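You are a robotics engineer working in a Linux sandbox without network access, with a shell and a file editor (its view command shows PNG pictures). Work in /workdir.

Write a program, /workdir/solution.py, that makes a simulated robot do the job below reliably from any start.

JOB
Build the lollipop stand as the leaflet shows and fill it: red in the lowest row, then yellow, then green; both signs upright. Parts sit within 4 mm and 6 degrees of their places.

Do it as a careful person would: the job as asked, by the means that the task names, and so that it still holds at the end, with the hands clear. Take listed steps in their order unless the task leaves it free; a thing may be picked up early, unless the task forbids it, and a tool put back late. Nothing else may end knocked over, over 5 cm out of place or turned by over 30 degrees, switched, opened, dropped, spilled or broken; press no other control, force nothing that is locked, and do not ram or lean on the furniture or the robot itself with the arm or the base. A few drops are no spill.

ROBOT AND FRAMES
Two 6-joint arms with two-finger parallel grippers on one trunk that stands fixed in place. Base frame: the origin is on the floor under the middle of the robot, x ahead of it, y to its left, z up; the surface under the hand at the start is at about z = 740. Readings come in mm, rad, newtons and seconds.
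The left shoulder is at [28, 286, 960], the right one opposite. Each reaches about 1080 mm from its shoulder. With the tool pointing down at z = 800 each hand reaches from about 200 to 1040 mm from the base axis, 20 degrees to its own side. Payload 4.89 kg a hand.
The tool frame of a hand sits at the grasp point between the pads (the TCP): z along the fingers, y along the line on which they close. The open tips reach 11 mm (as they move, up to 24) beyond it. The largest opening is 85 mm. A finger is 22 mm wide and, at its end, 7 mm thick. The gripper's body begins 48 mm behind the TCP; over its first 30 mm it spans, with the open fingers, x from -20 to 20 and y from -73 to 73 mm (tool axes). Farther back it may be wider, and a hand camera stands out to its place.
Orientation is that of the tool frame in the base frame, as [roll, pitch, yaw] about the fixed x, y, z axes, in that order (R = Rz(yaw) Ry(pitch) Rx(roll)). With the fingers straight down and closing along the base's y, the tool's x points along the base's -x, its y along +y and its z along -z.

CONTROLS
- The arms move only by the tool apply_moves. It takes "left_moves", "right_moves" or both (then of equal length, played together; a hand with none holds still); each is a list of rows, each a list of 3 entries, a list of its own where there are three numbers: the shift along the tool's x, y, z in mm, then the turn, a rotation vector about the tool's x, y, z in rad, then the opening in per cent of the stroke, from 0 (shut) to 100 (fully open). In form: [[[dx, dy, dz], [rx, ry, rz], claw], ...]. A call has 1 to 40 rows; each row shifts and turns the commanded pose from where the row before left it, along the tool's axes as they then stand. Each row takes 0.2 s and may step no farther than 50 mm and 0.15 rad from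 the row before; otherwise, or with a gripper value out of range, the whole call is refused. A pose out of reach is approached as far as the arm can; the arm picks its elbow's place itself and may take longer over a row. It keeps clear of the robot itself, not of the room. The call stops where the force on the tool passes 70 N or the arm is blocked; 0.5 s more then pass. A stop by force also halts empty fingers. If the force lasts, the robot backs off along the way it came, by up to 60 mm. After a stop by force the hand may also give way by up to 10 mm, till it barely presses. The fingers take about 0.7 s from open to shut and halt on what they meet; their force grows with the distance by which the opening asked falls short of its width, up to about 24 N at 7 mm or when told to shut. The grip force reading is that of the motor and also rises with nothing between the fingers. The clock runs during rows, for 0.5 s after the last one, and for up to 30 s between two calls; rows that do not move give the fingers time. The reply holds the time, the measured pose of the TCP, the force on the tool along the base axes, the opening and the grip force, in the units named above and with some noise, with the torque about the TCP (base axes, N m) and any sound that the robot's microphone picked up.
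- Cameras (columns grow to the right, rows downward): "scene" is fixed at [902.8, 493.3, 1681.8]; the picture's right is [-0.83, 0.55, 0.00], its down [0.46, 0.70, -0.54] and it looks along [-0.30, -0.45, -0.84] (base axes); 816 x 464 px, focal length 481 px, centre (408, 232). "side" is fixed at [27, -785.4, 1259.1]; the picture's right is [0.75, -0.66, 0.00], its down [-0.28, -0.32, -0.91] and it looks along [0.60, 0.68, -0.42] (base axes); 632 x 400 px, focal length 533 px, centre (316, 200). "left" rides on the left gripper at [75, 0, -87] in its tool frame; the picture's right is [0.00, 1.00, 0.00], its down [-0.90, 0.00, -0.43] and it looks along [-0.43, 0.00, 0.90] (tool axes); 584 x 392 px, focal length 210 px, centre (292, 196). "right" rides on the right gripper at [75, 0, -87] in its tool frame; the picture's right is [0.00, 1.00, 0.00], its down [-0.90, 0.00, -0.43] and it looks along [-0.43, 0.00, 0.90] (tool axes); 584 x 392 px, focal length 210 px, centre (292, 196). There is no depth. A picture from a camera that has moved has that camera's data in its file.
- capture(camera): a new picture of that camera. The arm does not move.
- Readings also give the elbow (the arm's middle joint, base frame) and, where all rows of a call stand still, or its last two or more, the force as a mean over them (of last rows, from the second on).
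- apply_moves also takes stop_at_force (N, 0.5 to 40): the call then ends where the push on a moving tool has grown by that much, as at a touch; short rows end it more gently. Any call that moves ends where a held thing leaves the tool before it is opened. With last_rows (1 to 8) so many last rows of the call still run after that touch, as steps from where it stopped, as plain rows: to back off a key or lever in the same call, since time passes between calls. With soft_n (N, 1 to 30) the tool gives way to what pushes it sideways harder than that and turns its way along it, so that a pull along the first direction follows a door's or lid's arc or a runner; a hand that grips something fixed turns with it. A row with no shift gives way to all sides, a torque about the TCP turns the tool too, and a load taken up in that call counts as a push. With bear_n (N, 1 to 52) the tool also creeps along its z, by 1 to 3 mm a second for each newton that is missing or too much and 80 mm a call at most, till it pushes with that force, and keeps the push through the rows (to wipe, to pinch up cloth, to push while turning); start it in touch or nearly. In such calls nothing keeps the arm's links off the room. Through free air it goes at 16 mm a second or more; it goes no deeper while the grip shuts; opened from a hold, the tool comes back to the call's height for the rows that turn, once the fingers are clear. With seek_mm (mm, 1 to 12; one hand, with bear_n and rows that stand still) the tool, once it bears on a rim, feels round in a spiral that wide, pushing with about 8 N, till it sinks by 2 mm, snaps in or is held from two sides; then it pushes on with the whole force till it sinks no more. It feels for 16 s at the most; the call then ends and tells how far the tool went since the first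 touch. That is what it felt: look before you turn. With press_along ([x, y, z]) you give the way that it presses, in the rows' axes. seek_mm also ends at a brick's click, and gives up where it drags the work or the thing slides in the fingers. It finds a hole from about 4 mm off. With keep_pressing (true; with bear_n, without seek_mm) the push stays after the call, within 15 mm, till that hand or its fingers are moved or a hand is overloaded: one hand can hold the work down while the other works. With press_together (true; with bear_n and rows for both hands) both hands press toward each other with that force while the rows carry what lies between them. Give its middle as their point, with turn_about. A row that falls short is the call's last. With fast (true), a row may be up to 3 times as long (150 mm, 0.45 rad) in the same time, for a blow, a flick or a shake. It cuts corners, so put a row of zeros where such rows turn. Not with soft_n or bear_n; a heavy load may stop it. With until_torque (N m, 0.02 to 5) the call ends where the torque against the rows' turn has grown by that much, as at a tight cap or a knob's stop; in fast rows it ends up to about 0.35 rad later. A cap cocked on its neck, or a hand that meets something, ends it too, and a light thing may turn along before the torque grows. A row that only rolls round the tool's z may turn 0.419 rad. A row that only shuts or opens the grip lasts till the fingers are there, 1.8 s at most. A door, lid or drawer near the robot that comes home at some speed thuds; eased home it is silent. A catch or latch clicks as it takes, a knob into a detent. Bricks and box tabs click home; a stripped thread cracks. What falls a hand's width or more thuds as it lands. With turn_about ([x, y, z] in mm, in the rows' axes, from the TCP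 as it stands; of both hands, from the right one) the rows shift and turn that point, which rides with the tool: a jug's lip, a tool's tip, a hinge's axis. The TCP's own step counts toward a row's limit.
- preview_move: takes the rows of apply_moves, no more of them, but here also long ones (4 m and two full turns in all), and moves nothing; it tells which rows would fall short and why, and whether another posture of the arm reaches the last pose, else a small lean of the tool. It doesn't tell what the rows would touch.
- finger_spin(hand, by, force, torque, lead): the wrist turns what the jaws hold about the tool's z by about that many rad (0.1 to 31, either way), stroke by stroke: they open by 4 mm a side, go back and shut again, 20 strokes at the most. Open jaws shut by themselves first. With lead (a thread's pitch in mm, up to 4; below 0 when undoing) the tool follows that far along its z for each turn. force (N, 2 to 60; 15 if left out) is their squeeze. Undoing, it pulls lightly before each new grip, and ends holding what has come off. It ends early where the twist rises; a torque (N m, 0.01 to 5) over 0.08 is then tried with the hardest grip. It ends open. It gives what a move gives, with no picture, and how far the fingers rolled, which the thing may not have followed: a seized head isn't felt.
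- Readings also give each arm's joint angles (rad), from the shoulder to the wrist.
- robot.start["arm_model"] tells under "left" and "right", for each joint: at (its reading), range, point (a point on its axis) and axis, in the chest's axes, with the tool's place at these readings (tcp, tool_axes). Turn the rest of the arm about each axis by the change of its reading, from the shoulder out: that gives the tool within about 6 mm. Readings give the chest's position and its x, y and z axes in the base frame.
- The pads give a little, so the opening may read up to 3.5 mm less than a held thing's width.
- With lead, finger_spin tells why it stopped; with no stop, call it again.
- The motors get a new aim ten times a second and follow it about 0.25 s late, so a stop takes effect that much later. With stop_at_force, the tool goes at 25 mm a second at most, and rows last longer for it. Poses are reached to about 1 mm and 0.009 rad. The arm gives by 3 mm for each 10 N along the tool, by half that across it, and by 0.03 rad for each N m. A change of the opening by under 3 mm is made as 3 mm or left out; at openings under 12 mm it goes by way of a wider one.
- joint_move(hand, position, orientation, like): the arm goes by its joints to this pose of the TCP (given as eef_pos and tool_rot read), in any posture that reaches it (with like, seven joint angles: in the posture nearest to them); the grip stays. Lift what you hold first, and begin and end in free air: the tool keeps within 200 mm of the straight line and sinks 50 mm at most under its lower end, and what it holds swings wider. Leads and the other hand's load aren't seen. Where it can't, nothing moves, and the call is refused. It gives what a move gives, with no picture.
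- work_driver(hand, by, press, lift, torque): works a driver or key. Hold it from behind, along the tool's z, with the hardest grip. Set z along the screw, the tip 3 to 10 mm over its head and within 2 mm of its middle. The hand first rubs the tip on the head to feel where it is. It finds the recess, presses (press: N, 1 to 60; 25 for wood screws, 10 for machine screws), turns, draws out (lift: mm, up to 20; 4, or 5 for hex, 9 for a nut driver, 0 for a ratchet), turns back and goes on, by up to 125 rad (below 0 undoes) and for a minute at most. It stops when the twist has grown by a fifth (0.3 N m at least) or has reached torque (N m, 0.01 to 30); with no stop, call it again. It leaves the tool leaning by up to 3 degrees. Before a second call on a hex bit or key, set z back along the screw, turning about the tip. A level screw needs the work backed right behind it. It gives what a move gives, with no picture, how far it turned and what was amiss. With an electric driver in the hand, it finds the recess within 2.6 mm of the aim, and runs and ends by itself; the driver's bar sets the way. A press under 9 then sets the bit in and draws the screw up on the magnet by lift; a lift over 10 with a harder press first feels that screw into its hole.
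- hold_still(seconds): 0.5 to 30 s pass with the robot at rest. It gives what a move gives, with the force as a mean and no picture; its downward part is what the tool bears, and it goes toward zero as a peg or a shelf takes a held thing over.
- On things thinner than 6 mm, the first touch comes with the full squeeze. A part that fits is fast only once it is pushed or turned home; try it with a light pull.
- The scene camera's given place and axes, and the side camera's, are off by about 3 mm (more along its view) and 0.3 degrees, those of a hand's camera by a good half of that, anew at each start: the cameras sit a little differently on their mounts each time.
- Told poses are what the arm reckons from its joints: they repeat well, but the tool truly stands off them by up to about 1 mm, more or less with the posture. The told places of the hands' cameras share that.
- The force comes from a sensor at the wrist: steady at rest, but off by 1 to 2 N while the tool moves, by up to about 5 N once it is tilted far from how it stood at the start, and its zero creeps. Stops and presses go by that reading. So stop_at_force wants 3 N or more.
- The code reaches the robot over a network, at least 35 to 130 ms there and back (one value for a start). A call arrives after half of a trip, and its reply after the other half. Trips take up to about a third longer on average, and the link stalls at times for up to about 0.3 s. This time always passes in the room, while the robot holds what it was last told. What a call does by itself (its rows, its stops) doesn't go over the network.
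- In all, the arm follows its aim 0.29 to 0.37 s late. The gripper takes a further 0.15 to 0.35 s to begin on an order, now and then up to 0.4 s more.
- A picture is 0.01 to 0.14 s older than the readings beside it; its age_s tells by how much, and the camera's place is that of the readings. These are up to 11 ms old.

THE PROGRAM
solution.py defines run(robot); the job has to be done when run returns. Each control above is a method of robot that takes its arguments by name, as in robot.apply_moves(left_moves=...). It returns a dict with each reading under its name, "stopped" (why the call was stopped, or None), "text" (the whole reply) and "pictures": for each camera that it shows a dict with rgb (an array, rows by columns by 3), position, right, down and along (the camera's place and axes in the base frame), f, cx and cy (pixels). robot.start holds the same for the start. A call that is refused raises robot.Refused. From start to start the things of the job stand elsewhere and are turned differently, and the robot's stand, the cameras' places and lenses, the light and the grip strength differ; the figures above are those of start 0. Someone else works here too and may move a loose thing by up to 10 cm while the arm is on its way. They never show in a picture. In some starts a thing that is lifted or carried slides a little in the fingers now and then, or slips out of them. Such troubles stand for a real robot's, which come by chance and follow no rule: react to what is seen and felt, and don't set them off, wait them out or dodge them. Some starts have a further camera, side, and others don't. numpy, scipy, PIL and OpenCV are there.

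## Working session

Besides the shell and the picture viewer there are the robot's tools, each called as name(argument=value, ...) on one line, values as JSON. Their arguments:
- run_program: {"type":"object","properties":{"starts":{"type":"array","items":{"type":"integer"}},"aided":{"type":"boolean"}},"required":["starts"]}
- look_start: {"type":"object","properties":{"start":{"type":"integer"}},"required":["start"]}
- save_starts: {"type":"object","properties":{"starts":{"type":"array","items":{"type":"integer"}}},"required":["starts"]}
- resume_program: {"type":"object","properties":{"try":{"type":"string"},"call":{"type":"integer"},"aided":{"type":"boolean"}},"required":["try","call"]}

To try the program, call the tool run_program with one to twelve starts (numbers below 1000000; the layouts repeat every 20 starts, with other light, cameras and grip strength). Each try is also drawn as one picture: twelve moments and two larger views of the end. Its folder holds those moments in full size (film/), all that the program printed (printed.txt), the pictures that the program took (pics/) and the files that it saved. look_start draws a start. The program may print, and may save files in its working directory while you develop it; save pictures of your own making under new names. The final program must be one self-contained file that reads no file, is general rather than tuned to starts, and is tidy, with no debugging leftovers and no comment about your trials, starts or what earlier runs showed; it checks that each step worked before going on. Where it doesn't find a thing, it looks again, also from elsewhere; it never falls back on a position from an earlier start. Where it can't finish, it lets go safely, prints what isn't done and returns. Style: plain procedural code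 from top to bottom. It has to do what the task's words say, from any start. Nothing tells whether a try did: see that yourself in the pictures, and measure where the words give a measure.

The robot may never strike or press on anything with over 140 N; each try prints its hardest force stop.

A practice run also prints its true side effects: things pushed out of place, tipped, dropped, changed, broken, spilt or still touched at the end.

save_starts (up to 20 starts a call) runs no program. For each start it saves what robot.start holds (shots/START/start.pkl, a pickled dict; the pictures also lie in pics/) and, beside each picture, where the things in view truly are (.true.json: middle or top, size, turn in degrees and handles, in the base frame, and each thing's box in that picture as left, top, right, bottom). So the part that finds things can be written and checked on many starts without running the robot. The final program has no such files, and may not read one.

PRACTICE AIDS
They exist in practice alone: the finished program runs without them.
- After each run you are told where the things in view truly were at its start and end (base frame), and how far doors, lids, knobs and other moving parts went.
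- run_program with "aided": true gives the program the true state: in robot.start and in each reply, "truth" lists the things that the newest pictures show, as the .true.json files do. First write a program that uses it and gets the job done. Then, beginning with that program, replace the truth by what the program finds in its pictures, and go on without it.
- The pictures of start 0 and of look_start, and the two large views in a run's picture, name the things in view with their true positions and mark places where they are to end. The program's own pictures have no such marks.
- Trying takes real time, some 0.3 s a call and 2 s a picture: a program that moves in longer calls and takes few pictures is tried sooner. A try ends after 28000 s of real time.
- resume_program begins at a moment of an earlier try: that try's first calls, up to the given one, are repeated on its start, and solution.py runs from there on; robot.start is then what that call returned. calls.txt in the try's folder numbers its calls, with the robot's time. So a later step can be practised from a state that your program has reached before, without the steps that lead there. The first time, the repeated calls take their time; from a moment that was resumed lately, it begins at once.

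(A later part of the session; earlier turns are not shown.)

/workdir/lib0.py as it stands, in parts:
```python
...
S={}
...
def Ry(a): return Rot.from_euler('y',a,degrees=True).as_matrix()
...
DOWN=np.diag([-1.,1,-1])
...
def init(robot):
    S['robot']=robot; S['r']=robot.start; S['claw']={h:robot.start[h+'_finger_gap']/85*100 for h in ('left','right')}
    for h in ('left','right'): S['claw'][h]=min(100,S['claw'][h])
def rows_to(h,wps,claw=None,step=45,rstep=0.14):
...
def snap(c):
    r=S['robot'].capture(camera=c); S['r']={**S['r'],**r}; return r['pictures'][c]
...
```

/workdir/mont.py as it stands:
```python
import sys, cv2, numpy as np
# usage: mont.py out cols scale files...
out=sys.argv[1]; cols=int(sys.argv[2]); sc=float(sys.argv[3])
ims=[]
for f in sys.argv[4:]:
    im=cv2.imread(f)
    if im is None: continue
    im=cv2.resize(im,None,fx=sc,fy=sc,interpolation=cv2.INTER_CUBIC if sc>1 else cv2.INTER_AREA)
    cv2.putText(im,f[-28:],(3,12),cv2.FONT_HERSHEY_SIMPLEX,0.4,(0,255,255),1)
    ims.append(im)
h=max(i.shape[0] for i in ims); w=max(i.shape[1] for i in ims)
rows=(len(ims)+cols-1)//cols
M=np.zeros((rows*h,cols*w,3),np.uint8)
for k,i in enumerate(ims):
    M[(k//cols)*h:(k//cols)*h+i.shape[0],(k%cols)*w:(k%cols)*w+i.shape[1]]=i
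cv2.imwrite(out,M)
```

run_program(starts=[1])

```text
start 1: the program ran to its end; ended at 9 s after 12 calls; force stops 0; side effects: none; picture: runs/004_start1/film.png
truly, at the start (base frame, mm): stand base middle [600.0, 35.0, 749.0], turned -90.0 degrees; stepped cheek middle [820.0, 385.0, 826.0], turned -89.0 degrees; stepped cheek middle [774.0, 385.0, 826.0], turned -89.0 degrees; price plate middle [776.0, 260.0, 767.0], turned -89.0 degrees; pink sign middle [865.0, 346.0, 793.0], turned -89.0 degrees; white rail middle [448.0, 305.0, 752.0], turned -78.0 degrees; strawberry lollipop middle [608.0, -450.0, 748.0], turned 117.0 degrees; strawberry lollipop middle [441.0, 80.0, 748.0], turned 144.0 degrees; strawberry lollipop middle [359.0, -102.0, 748.0], turned 80.0 degrees; strawberry lollipop middle [744.0, -307.0, 748.0], turned 120.0 degrees; white rail middle [558.0, 311.0, 752.0], turned -81.0 degrees; lemon lollipop middle [465.0, -165.0, 748.0], turned -176.0 degrees; lemon lollipop middle [372.0, -238.0, 748.0], turned 106.0 degrees; lemon lollipop middle [720.0, -188.0, 748.0], turned 175.0 degrees; lemon lollipop middle [645.0, -129.0, 748.0], turned 89.0 degrees; white rail middle [663.0, 310.0, 752.0], turned -67.0 degrees
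truly, at the end (base frame, mm): stand base middle [600.0, 35.0, 749.0], turned -90.0 degrees; stepped cheek middle [820.0, 385.0, 826.0], turned -89.0 degrees; stepped cheek middle [774.0, 385.0, 826.0], turned -89.0 degrees; price plate middle [776.0, 260.0, 767.0], turned -89.0 degrees; pink sign middle [865.0, 346.0, 793.0], turned -89.0 degrees; white rail middle [448.0, 305.0, 752.0], turned -78.0 degrees; strawberry lollipop middle [608.0, -450.0, 748.0], turned 117.0 degrees; strawberry lollipop middle [441.0, 80.0, 748.0], turned 144.0 degrees; strawberry lollipop middle [359.0, -102.0, 748.0], turned 80.0 degrees; strawberry lollipop middle [744.0, -307.0, 748.0], turned 120.0 degrees; white rail middle [558.0, 311.0, 752.0], turned -81.0 degrees; lemon lollipop middle [465.0, -165.0, 748.0], turned -176.0 degrees; lemon lollipop middle [372.0, -238.0, 748.0], turned 106.0 degrees; lemon lollipop middle [720.0, -188.0, 748.0], turned 175.0 degrees; lemon lollipop middle [645.0, -129.0, 748.0], turned 89.0 degrees; white rail middle [663.0, 310.0, 752.0], turned -67.0 degrees
None [560.0, 299.6, 1059.7] [559.9, -330.2, 1060.8] [560, 300, 1060] [560, -330, 1060] 1.7
None [720.4, 299.8, 1058.8] [720.0, -330.1, 1058.6] [720, 300, 1060] [720, -330, 1060] 3.4
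None [479.6, 449.9, 1060.8] [558.7, -59.6, 1059.4] [480, 450, 1060] [560, -60, 1060] 5.8
None [480.0, 449.7, 1059.8] [479.0, -449.7, 1057.5] [480, 450, 1060] [480, -450, 1060] 8.5
```

```bash
cd /workdir; python3 mont.py v/a.png 3 1 $(ls runs/004_start1/pics/*.png | grep -v /000_)
```

```text
(no output)
```

View /workdir/v/a.png

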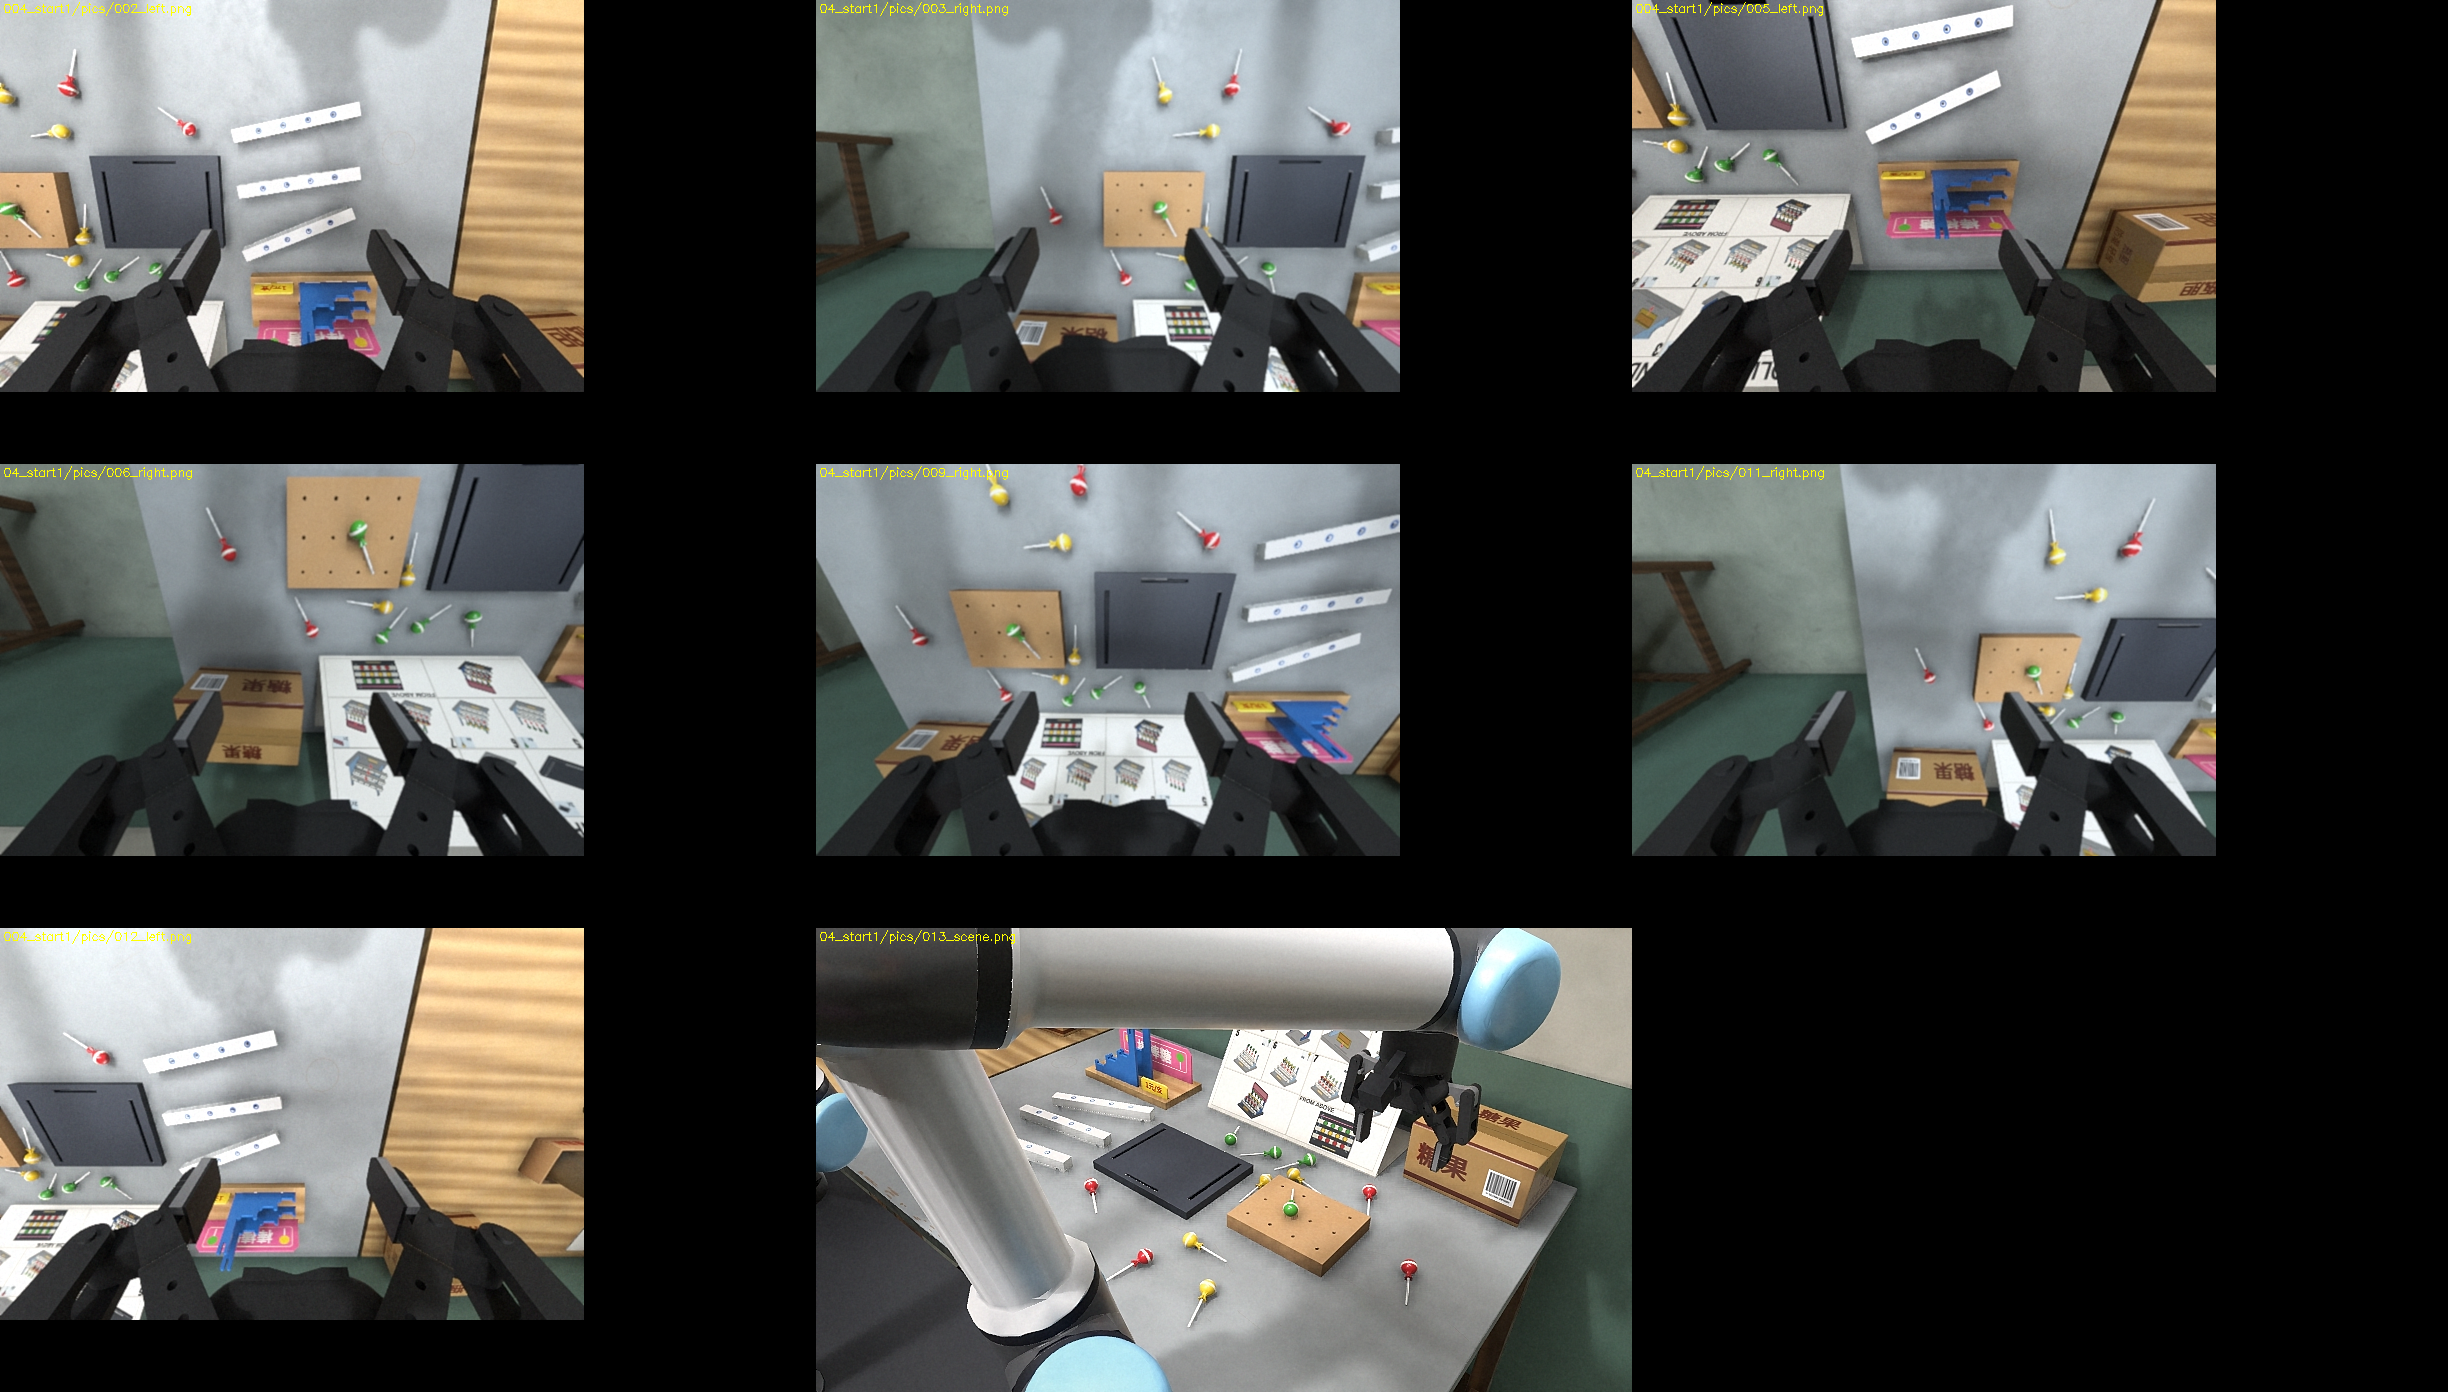

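```bash
cd /workdir; cat > exp.py <<'E'
def both(pl,Rl,pr,Rr):
    a=rows_to('left',[(pl,Rl)]); b=rows_to('right',[(pr,Rr)])
    n=max(len(a),len(b)); z=[[0,0,0],[0,0,0],100]
    r=S['robot'].apply_moves(left_moves=a+[z]*(n-len(a)+1),right_moves=b+[z]*(n-len(b)+1)); S['r']=r
def run(robot):
    init(robot)
    R=Ry(15)@DOWN
    both([560,260,1060],R,[560,-400,1060],R); snap('left'); snap('right')
    both([740,260,1060],DOWN,[740,-400,1060],DOWN); snap('left'); snap('right')
    both([560,450,1060],R,[740,-100,1060],DOWN); snap('right')
    both([560,450,1060],R,[560,-100,1060],R); snap('right')
E
cat lib0.py exp.py > solution.py
```

```text
(no output)
```

run_program(starts=[0,1,2,3,4,5,6,7,8,9])

```text
start 0: the program ran to its end; ended at 8 s after 10 calls; force stops 0; side effects: none; picture: runs/005_start0/film.png
truly, at the start (base frame, mm): stand base middle [503.0, -7.0, 749.0], turned -92.0 degrees; stepped cheek middle [766.0, 316.0, 826.0], turned -107.0 degrees; stepped cheek middle [722.0, 329.0, 826.0], turned -107.0 degrees; price plate middle [686.0, 209.0, 767.0], turned -107.0 degrees; pink sign middle [797.0, 265.0, 793.0], turned -107.0 degrees; white rail middle [546.0, 263.0, 752.0], turned -92.0 degrees; strawberry lollipop middle [819.0, -335.0, 748.0], turned -89.0 degrees; strawberry lollipop middle [664.0, 8.0, 748.0], turned 20.0 degrees; strawberry lollipop middle [753.0, -193.0, 748.0], turned 80.0 degrees; strawberry lollipop middle [659.0, -101.0, 748.0], turned 90.0 degrees; white rail middle [618.0, 306.0, 752.0], turned -90.0 degrees; lemon lollipop middle [781.0, -445.0, 748.0], turned 177.0 degrees; lemon lollipop middle [736.0, 56.0, 748.0], turned 77.0 degrees; lemon lollipop middle [805.0, -265.0, 748.0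], turned 162.0 degrees; lemon lollipop middle [636.0, -449.0, 748.0], turned -30.0 degrees; white rail middle [421.0, 286.0, 752.0], turned 125.0 degrees
truly, at the end (base frame, mm): stand base middle [503.0, -7.0, 749.0], turned -92.0 degrees; stepped cheek middle [766.0, 316.0, 826.0], turned -107.0 degrees; stepped cheek middle [722.0, 329.0, 826.0], turned -107.0 degrees; price plate middle [686.0, 209.0, 767.0], turned -107.0 degrees; pink sign middle [797.0, 265.0, 793.0], turned -107.0 degrees; white rail middle [546.0, 263.0, 752.0], turned -92.0 degrees; strawberry lollipop middle [819.0, -335.0, 748.0], turned -89.0 degrees; strawberry lollipop middle [664.0, 8.0, 748.0], turned 20.0 degrees; strawberry lollipop middle [753.0, -193.0, 748.0], turned 80.0 degrees; strawberry lollipop middle [659.0, -101.0, 748.0], turned 90.0 degrees; white rail middle [618.0, 306.0, 752.0], turned -90.0 degrees; lemon lollipop middle [781.0, -445.0, 748.0], turned 177.0 degrees; lemon lollipop middle [736.0, 56.0, 748.0], turned 77.0 degrees; lemon lollipop middle [805.0, -265.0, 748.0], turned 162.0 degrees; lemon lollipop middle [636.0, -449.0, 748.0], turned -30.0 degrees; white rail middle [421.0, 286.0, 752.0], turned 125.0 degrees

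start 1: the program ran to its end; ended at 8 s after 10 calls; force stops 0; side effects: none; picture: runs/005_start1/film.png
truly, at the start (base frame, mm): stand base middle [600.0, 35.0, 749.0], turned -90.0 degrees; stepped cheek middle [820.0, 385.0, 826.0], turned -89.0 degrees; stepped cheek middle [774.0, 385.0, 826.0], turned -89.0 degrees; price plate middle [776.0, 260.0, 767.0], turned -89.0 degrees; pink sign middle [865.0, 346.0, 793.0], turned -89.0 degrees; white rail middle [448.0, 305.0, 752.0], turned -78.0 degrees; strawberry lollipop middle [608.0, -450.0, 748.0], turned 117.0 degrees; strawberry lollipop middle [441.0, 80.0, 748.0], turned 144.0 degrees; strawberry lollipop middle [359.0, -102.0, 748.0], turned 80.0 degrees; strawberry lollipop middle [744.0, -307.0, 748.0], turned 120.0 degrees; white rail middle [558.0, 311.0, 752.0], turned -81.0 degrees; lemon lollipop middle [465.0, -165.0, 748.0], turned -176.0 degrees; lemon lollipop middle [372.0, -238.0, 748.0], turned 106.0 degrees; lemon lollipop middle [720.0, -188.0, 748.0], turned 175.0 degrees; lemon lollipop middle [645.0, -129.0, 748.0], turned 89.0 degrees; white rail middle [663.0, 310.0, 752.0], turned -67.0 degrees
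truly, at the end (base frame, mm): stand base middle [600.0, 35.0, 749.0], turned -90.0 degrees; stepped cheek middle [820.0, 385.0, 826.0], turned -89.0 degrees; stepped cheek middle [774.0, 385.0, 826.0], turned -89.0 degrees; price plate middle [776.0, 260.0, 767.0], turned -89.0 degrees; pink sign middle [865.0, 346.0, 793.0], turned -89.0 degrees; white rail middle [448.0, 305.0, 752.0], turned -78.0 degrees; strawberry lollipop middle [608.0, -450.0, 748.0], turned 117.0 degrees; strawberry lollipop middle [441.0, 80.0, 748.0], turned 144.0 degrees; strawberry lollipop middle [359.0, -102.0, 748.0], turned 80.0 degrees; strawberry lollipop middle [744.0, -307.0, 748.0], turned 120.0 degrees; white rail middle [558.0, 311.0, 752.0], turned -81.0 degrees; lemon lollipop middle [465.0, -165.0, 748.0], turned -176.0 degrees; lemon lollipop middle [372.0, -238.0, 748.0], turned 106.0 degrees; lemon lollipop middle [720.0, -188.0, 748.0], turned 175.0 degrees; lemon lollipop middle [645.0, -129.0, 748.0], turned 89.0 degrees; white rail middle [663.0, 310.0, 752.0], turned -67.0 degrees

start 2: the program ran to its end; ended at 8 s after 10 calls; force stops 0; side effects: none; picture: runs/005_start2/film.png
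truly, at the start (base frame, mm): stand base middle [707.0, 101.0, 749.0], turned -87.0 degrees; stepped cheek middle [871.0, 426.0, 826.0], turned -91.0 degrees; stepped cheek middle [825.0, 427.0, 826.0], turned -91.0 degrees; price plate middle [824.0, 302.0, 767.0], turned -91.0 degrees; pink sign middle [915.0, 385.0, 793.0], turned -91.0 degrees; white rail middle [639.0, 395.0, 752.0], turned 86.0 degrees; strawberry lollipop middle [869.0, -273.0, 748.0], turned -37.0 degrees; strawberry lollipop middle [755.0, -69.0, 748.0], turned -74.0 degrees; strawberry lollipop middle [603.0, -378.0, 748.0], turned -144.0 degrees; strawberry lollipop middle [869.0, -198.0, 748.0], turned 128.0 degrees; white rail middle [753.0, 367.0, 752.0], turned 97.0 degrees; lemon lollipop middle [484.0, 52.0, 748.0], turned -15.0 degrees; lemon lollipop middle [862.0, 47.0, 748.0], turned 72.0 degrees; lemon lollipop middle [715.0, -404.0, 748.0], turned 112.0 degrees; lemon lollipop middle [730.0, -298.0, 764.0], turned -75.0 degrees; white rail middle [459.0, 419.0, 752.0], turned 59.0 degrees
truly, at the end (base frame, mm): stand base middle [707.0, 101.0, 749.0], turned -87.0 degrees; stepped cheek middle [871.0, 426.0, 826.0], turned -91.0 degrees; stepped cheek middle [825.0, 427.0, 826.0], turned -91.0 degrees; price plate middle [824.0, 302.0, 767.0], turned -91.0 degrees; pink sign middle [915.0, 385.0, 793.0], turned -91.0 degrees; white rail middle [639.0, 395.0, 752.0], turned 86.0 degrees; strawberry lollipop middle [869.0, -273.0, 748.0], turned -37.0 degrees; strawberry lollipop middle [755.0, -69.0, 748.0], turned -74.0 degrees; strawberry lollipop middle [603.0, -378.0, 748.0], turned -144.0 degrees; strawberry lollipop middle [869.0, -198.0, 748.0], turned 128.0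 degrees; white rail middle [753.0, 367.0, 752.0], turned 97.0 degrees; lemon lollipop middle [484.0, 52.0, 748.0], turned -15.0 degrees; lemon lollipop middle [862.0, 47.0, 748.0], turned 72.0 degrees; lemon lollipop middle [715.0, -404.0, 748.0], turned 112.0 degrees; lemon lollipop middle [730.0, -298.0, 764.0], turned -75.0 degrees; white rail middle [459.0, 419.0, 752.0], turned 59.0 degrees

start 3: the program ran to its end; ended at 8 s after 10 calls; force stops 0; side effects: none; picture: runs/005_start3/film.png
truly, at the start (base frame, mm): stand base middle [474.0, 105.0, 749.0], turned -167.0 degrees; stepped cheek middle [782.0, 434.0, 826.0], turned -110.0 degrees; stepped cheek middle [739.0, 450.0, 826.0], turned -110.0 degrees; price plate middle [696.0, 332.0, 767.0], turned -110.0 degrees; pink sign middle [810.0, 382.0, 793.0], turned -110.0 degrees; white rail middle [450.0, 415.0, 752.0], turned -75.0 degrees; strawberry lollipop middle [581.0, -373.0, 748.0], turned 105.0 degrees; strawberry lollipop middle [712.0, 66.0, 748.0], turned -150.0 degrees; strawberry lollipop middle [482.0, -161.0, 748.0], turned -126.0 degrees; strawberry lollipop middle [762.0, -215.0, 748.0], turned -129.0 degrees; white rail middle [539.0, 395.0, 752.0], turned -85.0 degrees; lemon lollipop middle [490.0, -342.0, 748.0], turned -87.0 degrees; lemon lollipop middle [768.0, 189.0, 748.0], turned -64.0 degrees; lemon lollipop middle [541.0, -63.0, 748.0], turned -98.0 degrees; lemon lollipop middle [727.0, -41.0, 748.0], turned 101.0 degrees; white rail middle [602.0, 425.0, 752.0], turned -95.0 degrees
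truly, at the end (base frame, mm): stand base middle [474.0, 105.0, 749.0], turned -167.0 degrees; stepped cheek middle [782.0, 434.0, 826.0], turned -110.0 degrees; stepped cheek middle [739.0, 450.0, 826.0], turned -110.0 degrees; price plate middle [696.0, 332.0, 767.0], turned -110.0 degrees; pink sign middle [810.0, 382.0, 793.0], turned -110.0 degrees; white rail middle [450.0, 415.0, 752.0], turned -75.0 degrees; strawberry lollipop middle [581.0, -373.0, 748.0], turned 105.0 degrees; strawberry lollipop middle [712.0, 66.0, 748.0], turned -150.0 degrees; strawberry lollipop middle [482.0, -161.0, 748.0], turned -126.0 degrees; strawberry lollipop middle [762.0, -215.0, 748.0], turned -129.0 degrees; white rail middle [539.0, 395.0, 752.0], turned -85.0 degrees; lemon lollipop middle [490.0, -342.0, 748.0], turned -87.0 degrees; lemon lollipop middle [768.0, 189.0, 748.0], turned -64.0 degrees; lemon lollipop middle [541.0, -63.0, 748.0], turned -98.0 degrees; lemon lollipop middle [727.0, -41.0, 748.0], turned 101.0 degrees; white rail middle [602.0, 425.0, 752.0], turned -95.0 degrees

start 4: the program ran to its end; ended at 8 s after 10 calls; force stops 0; side effects: none; picture: runs/005_start4/film.png
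truly, at the start (base frame, mm): stand base middle [750.0, 35.0, 749.0], turned -90.0 degrees; stepped cheek middle [919.0, 401.0, 826.0], turned -75.0 degrees; stepped cheek middle [875.0, 389.0, 826.0], turned -75.0 degrees; price plate middle [907.0, 268.0, 767.0], turned -75.0 degrees; pink sign middle [972.0, 373.0, 793.0], turned -75.0 degrees; white rail middle [525.0, 297.0, 752.0], turned -59.0 degrees; strawberry lollipop middle [600.0, -18.0, 748.0], turned -88.0 degrees; strawberry lollipop middle [596.0, -257.0, 748.0], turned -5.0 degrees; strawberry lollipop middle [860.0, -203.0, 748.0], turned 32.0 degrees; strawberry lollipop middle [690.0, -133.0, 748.0], turned -44.0 degrees; white rail middle [727.0, 297.0, 752.0], turned -86.0 degrees; lemon lollipop middle [858.0, -436.0, 748.0], turned -87.0 degrees; lemon lollipop middle [922.0, -94.0, 748.0], turned -135.0 degrees; lemon lollipop middle [508.0, -94.0, 748.0], turned 153.0 degrees; lemon lollipop middle [932.0, -198.0, 748.0], turned 42.0 degrees; white rail middle [792.0, 373.0, 752.0], turned 96.0 degrees
truly, at the end (base frame, mm): stand base middle [750.0, 35.0, 749.0], turned -90.0 degrees; stepped cheek middle [919.0, 401.0, 826.0], turned -75.0 degrees; stepped cheek middle [875.0, 389.0, 826.0], turned -75.0 degrees; price plate middle [907.0, 268.0, 767.0], turned -75.0 degrees; pink sign middle [972.0, 373.0, 793.0], turned -75.0 degrees; white rail middle [525.0, 297.0, 752.0], turned -59.0 degrees; strawberry lollipop middle [600.0, -18.0, 748.0], turned -88.0 degrees; strawberry lollipop middle [596.0, -257.0, 748.0], turned -5.0 degrees; strawberry lollipop middle [860.0, -203.0, 748.0], turned 32.0 degrees; strawberry lollipop middle [690.0, -133.0, 748.0], turned -44.0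 degrees; white rail middle [727.0, 297.0, 752.0], turned -86.0 degrees; lemon lollipop middle [858.0, -436.0, 748.0], turned -87.0 degrees; lemon lollipop middle [922.0, -94.0, 748.0], turned -135.0 degrees; lemon lollipop middle [508.0, -94.0, 748.0], turned 153.0 degrees; lemon lollipop middle [932.0, -198.0, 748.0], turned 42.0 degrees; white rail middle [792.0, 373.0, 752.0], turned 96.0 degrees

start 5: the program ran to its end; ended at 8 s after 10 calls; force stops 0; side effects: none; picture: runs/005_start5/film.png
truly, at the start (base frame, mm): stand base middle [600.0, -15.0, 749.0], turned -90.0 degrees; stepped cheek middle [751.0, 349.0, 826.0], turned -100.0 degrees; stepped cheek middle [706.0, 357.0, 826.0], turned -100.0 degrees; price plate middle [685.0, 234.0, 767.0], turned -100.0 degrees; pink sign middle [788.0, 302.0, 793.0], turned -100.0 degrees; white rail middle [388.0, 129.0, 752.0], turned 65.0 degrees; strawberry lollipop middle [417.0, -46.0, 748.0], turned 89.0 degrees; strawberry lollipop middle [763.0, -248.0, 748.0], turned 78.0 degrees; strawberry lollipop middle [748.0, -285.0, 748.0], turned 26.0 degrees; strawberry lollipop middle [488.0, -196.0, 748.0], turned 6.0 degrees; white rail middle [534.0, 244.0, 752.0], turned -88.0 degrees; lemon lollipop middle [397.0, -125.0, 748.0], turned 76.0 degrees; lemon lollipop middle [757.0, -49.0, 748.0], turned 26.0 degrees; lemon lollipop middle [775.0, -164.0, 748.0], turned 7.0 degrees; lemon lollipop middle [395.0, -198.0, 748.0], turned -54.0 degrees; white rail middle [599.0, 268.0, 752.0], turned -90.0 degrees
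truly, at the end (base frame, mm): stand base middle [600.0, -15.0, 749.0], turned -90.0 degrees; stepped cheek middle [751.0, 349.0, 826.0], turned -100.0 degrees; stepped cheek middle [706.0, 357.0, 826.0], turned -100.0 degrees; price plate middle [685.0, 234.0, 767.0], turned -100.0 degrees; pink sign middle [788.0, 302.0, 793.0], turned -100.0 degrees; white rail middle [388.0, 129.0, 752.0], turned 65.0 degrees; strawberry lollipop middle [417.0, -46.0, 748.0], turned 89.0 degrees; strawberry lollipop middle [763.0, -248.0, 748.0], turned 78.0 degrees; strawberry lollipop middle [748.0, -285.0, 748.0], turned 26.0 degrees; strawberry lollipop middle [488.0, -196.0, 748.0], turned 6.0 degrees; white rail middle [534.0, 244.0, 752.0], turned -88.0 degrees; lemon lollipop middle [397.0, -125.0, 748.0], turned 76.0 degrees; lemon lollipop middle [757.0, -49.0, 748.0], turned 26.0 degrees; lemon lollipop middle [775.0, -164.0, 748.0], turned 7.0 degrees; lemon lollipop middle [395.0, -198.0, 748.0], turned -54.0 degrees; white rail middle [599.0, 268.0, 752.0], turned -90.0 degrees

start 6: the program ran to its end; ended at 8 s after 10 calls; force stops 0; side effects: none; picture: runs/005_start6/film.png
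truly, at the start (base frame, mm): stand base middle [650.0, -115.0, 749.0], turned -90.0 degrees; stepped cheek middle [875.0, 226.0, 826.0], turned -117.0 degrees; stepped cheek middle [834.0, 247.0, 826.0], turned -117.0 degrees; price plate middle [777.0, 136.0, 767.0], turned -117.0 degrees; pink sign middle [896.0, 170.0, 793.0], turned -117.0 degrees; white rail middle [408.0, 222.0, 752.0], turned -56.0 degrees; strawberry lollipop middle [764.0, -299.0, 748.0], turned 13.0 degrees; strawberry lollipop middle [443.0, -264.0, 748.0], turned -41.0 degrees; strawberry lollipop middle [789.0, -439.0, 748.0], turned 116.0 degrees; strawberry lollipop middle [685.0, -609.0, 748.0], turned -103.0 degrees; white rail middle [526.0, 148.0, 752.0], turned -85.0 degrees; lemon lollipop middle [434.0, -386.0, 748.0], turned 45.0 degrees; lemon lollipop middle [805.0, -13.0, 748.0], turned 85.0 degrees; lemon lollipop middle [630.0, -273.0, 748.0], turned 83.0 degrees; lemon lollipop middle [461.0, -170.0, 748.0], turned -137.0 degrees; white rail middle [665.0, 172.0, 752.0], turned -102.0 degrees
truly, at the end (base frame, mm): stand base middle [650.0, -115.0, 749.0], turned -90.0 degrees; stepped cheek middle [875.0, 226.0, 826.0], turned -117.0 degrees; stepped cheek middle [834.0, 247.0, 826.0], turned -117.0 degrees; price plate middle [777.0, 136.0, 767.0], turned -117.0 degrees; pink sign middle [896.0, 170.0, 793.0], turned -117.0 degrees; white rail middle [408.0, 222.0, 752.0], turned -56.0 degrees; strawberry lollipop middle [764.0, -299.0, 748.0], turned 13.0 degrees; strawberry lollipop middle [443.0, -264.0, 748.0], turned -41.0 degrees; strawberry lollipop middle [789.0, -439.0, 748.0], turned 116.0 degrees; strawberry lollipop middle [685.0, -609.0, 748.0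], turned -103.0 degrees; white rail middle [526.0, 148.0, 752.0], turned -85.0 degrees; lemon lollipop middle [434.0, -386.0, 748.0], turned 45.0 degrees; lemon lollipop middle [805.0, -13.0, 748.0], turned 85.0 degrees; lemon lollipop middle [630.0, -273.0, 748.0], turned 83.0 degrees; lemon lollipop middle [461.0, -170.0, 748.0], turned -137.0 degrees; white rail middle [665.0, 172.0, 752.0], turned -102.0 degrees

start 7: the program ran to its end; ended at 8 s after 10 calls; force stops 0; side effects: none; picture: runs/005_start7/film.png
truly, at the start (base frame, mm): stand base middle [483.0, -86.0, 749.0], turned 155.0 degrees; stepped cheek middle [814.0, 255.0, 826.0], turned -98.0 degrees; stepped cheek middle [768.0, 262.0, 826.0], turned -98.0 degrees; price plate middle [750.0, 138.0, 767.0], turned -98.0 degrees; pink sign middle [851.0, 210.0, 793.0], turned -98.0 degrees; white rail middle [428.0, 194.0, 752.0], turned 109.0 degrees; strawberry lollipop middle [737.0, -86.0, 748.0], turned 155.0 degrees; strawberry lollipop middle [557.0, -492.0, 748.0], turned 154.0 degrees; strawberry lollipop middle [631.0, -541.0, 748.0], turned 78.0 degrees; strawberry lollipop middle [652.0, -489.0, 748.0], turned 101.0 degrees; white rail middle [569.0, 239.0, 752.0], turned -84.0 degrees; lemon lollipop middle [758.0, -313.0, 748.0], turned 155.0 degrees; lemon lollipop middle [799.0, -99.0, 748.0], turned -86.0 degrees; lemon lollipop middle [559.0, -355.0, 748.0], turned 173.0 degrees; lemon lollipop middle [429.0, -367.0, 748.0], turned -139.0 degrees; white rail middle [678.0, 271.0, 752.0], turned -87.0 degrees
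truly, at the end (base frame, mm): stand base middle [483.0, -86.0, 749.0], turned 155.0 degrees; stepped cheek middle [814.0, 255.0, 826.0], turned -98.0 degrees; stepped cheek middle [768.0, 262.0, 826.0], turned -98.0 degrees; price plate middle [750.0, 138.0, 767.0], turned -98.0 degrees; pink sign middle [851.0, 210.0, 793.0], turned -98.0 degrees; white rail middle [428.0, 194.0, 752.0], turned 109.0 degrees; strawberry lollipop middle [737.0, -86.0, 748.0], turned 155.0 degrees; strawberry lollipop middle [557.0, -492.0, 748.0], turned 154.0 degrees; strawberry lollipop middle [631.0, -541.0, 748.0], turned 78.0 degrees; strawberry lollipop middle [652.0, -489.0, 748.0], turned 101.0 degrees; white rail middle [569.0, 239.0, 752.0], turned -84.0 degrees; lemon lollipop middle [758.0, -313.0, 748.0], turned 155.0 degrees; lemon lollipop middle [799.0, -99.0, 748.0], turned -86.0 degrees; lemon lollipop middle [559.0, -355.0, 748.0], turned 173.0 degrees; lemon lollipop middle [429.0, -367.0, 748.0], turned -139.0 degrees; white rail middle [678.0, 271.0, 752.0], turned -87.0 degrees

start 8: the program ran to its end; ended at 8 s after 10 calls; force stops 0; side effects: none; picture: runs/005_start8/film.png
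truly, at the start (base frame, mm): stand base middle [632.0, -41.0, 749.0], turned -88.0 degrees; stepped cheek middle [873.0, 251.0, 826.0], turned -112.0 degrees; stepped cheek middle [831.0, 268.0, 826.0], turned -112.0 degrees; price plate middle [784.0, 153.0, 767.0], turned -112.0 degrees; pink sign middle [899.0, 198.0, 793.0], turned -112.0 degrees; white rail middle [481.0, 302.0, 752.0], turned -87.0 degrees; strawberry lollipop middle [409.0, -154.0, 748.0], turned -41.0 degrees; strawberry lollipop middle [722.0, -195.0, 748.0], turned 99.0 degrees; strawberry lollipop middle [426.0, -270.0, 748.0], turned 40.0 degrees; strawberry lollipop middle [727.0, -491.0, 748.0], turned 164.0 degrees; white rail middle [491.0, 19.0, 752.0], turned 84.0 degrees; lemon lollipop middle [493.0, -461.0, 748.0], turned -1.0 degrees; lemon lollipop middle [533.0, -299.0, 768.0], turned 81.0 degrees; lemon lollipop middle [657.0, -506.0, 748.0], turned 34.0 degrees; lemon lollipop middle [703.0, -246.0, 752.0], turned -93.0 degrees; white rail middle [667.0, 294.0, 752.0], turned 64.0 degrees
truly, at the end (base frame, mm): stand base middle [632.0, -41.0, 749.0], turned -88.0 degrees; stepped cheek middle [873.0, 251.0, 826.0], turned -112.0 degrees; stepped cheek middle [831.0, 268.0, 826.0], turned -112.0 degrees; price plate middle [784.0, 153.0, 767.0], turned -112.0 degrees; pink sign middle [899.0, 198.0, 793.0], turned -112.0 degrees; white rail middle [481.0, 302.0, 752.0], turned -87.0 degrees; strawberry lollipop middle [409.0, -154.0, 748.0], turned -41.0 degrees; strawberry lollipop middle [722.0, -195.0, 748.0], turned 99.0 degrees; strawberry lollipop middle [426.0, -270.0, 748.0], turned 40.0 degrees; strawberry lollipop middle [727.0, -491.0, 748.0], turned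 164.0 degrees; white rail middle [491.0, 19.0, 752.0], turned 84.0 degrees; lemon lollipop middle [493.0, -461.0, 748.0], turned -1.0 degrees; lemon lollipop middle [533.0, -299.0, 768.0], turned 81.0 degrees; lemon lollipop middle [657.0, -506.0, 748.0], turned 34.0 degrees; lemon lollipop middle [703.0, -246.0, 752.0], turned -93.0 degrees; white rail middle [667.0, 294.0, 752.0], turned 64.0 degrees

start 9: the program ran to its end; ended at 8 s after 10 calls; force stops 0; side effects: none; picture: runs/005_start9/film.png
truly, at the start (base frame, mm): stand base middle [600.0, 85.0, 749.0], turned -90.0 degrees; stepped cheek middle [683.0, 433.0, 826.0], turned -106.0 degrees; stepped cheek middle [638.0, 446.0, 826.0], turned -106.0 degrees; price plate middle [604.0, 325.0, 767.0], turned -106.0 degrees; pink sign middle [714.0, 383.0, 793.0], turned -106.0 degrees; white rail middle [523.0, 404.0, 752.0], turned 85.0 degrees; strawberry lollipop middle [427.0, -57.0, 748.0], turned -122.0 degrees; strawberry lollipop middle [730.0, -199.0, 748.0], turned 86.0 degrees; strawberry lollipop middle [769.0, -343.0, 748.0], turned 179.0 degrees; strawberry lollipop middle [348.0, -183.0, 748.0], turned -91.0 degrees; white rail middle [336.0, 278.0, 752.0], turned 136.0 degrees; lemon lollipop middle [381.0, -94.0, 748.0], turned 149.0 degrees; lemon lollipop middle [409.0, 84.0, 748.0], turned -145.0 degrees; lemon lollipop middle [524.0, -87.0, 748.0], turned 116.0 degrees; lemon lollipop middle [747.0, 167.0, 748.0], turned -57.0 degrees; white rail middle [862.0, 360.0, 752.0], turned 90.0 degrees
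truly, at the end (base frame, mm): stand base middle [600.0, 85.0, 749.0], turned -90.0 degrees; stepped cheek middle [683.0, 433.0, 826.0], turned -106.0 degrees; stepped cheek middle [638.0, 446.0, 826.0], turned -106.0 degrees; price plate middle [604.0, 325.0, 767.0], turned -106.0 degrees; pink sign middle [714.0, 383.0, 793.0], turned -106.0 degrees; white rail middle [523.0, 404.0, 752.0], turned 85.0 degrees; strawberry lollipop middle [427.0, -57.0, 748.0], turned -122.0 degrees; strawberry lollipop middle [730.0, -199.0, 748.0], turned 86.0 degrees; strawberry lollipop middle [769.0, -343.0, 748.0], turned 179.0 degrees; strawberry lollipop middle [348.0, -183.0, 748.0], turned -91.0 degrees; white rail middle [336.0, 278.0, 752.0], turned 136.0 degrees; lemon lollipop middle [381.0, -94.0, 748.0], turned 149.0 degrees; lemon lollipop middle [409.0, 84.0, 748.0], turned -145.0 degrees; lemon lollipop middle [524.0, -87.0, 748.0], turned 116.0 degrees; lemon lollipop middle [747.0, 167.0, 748.0], turned -57.0 degrees; white rail middle [862.0, 360.0, 752.0], turned 90.0 degrees
```

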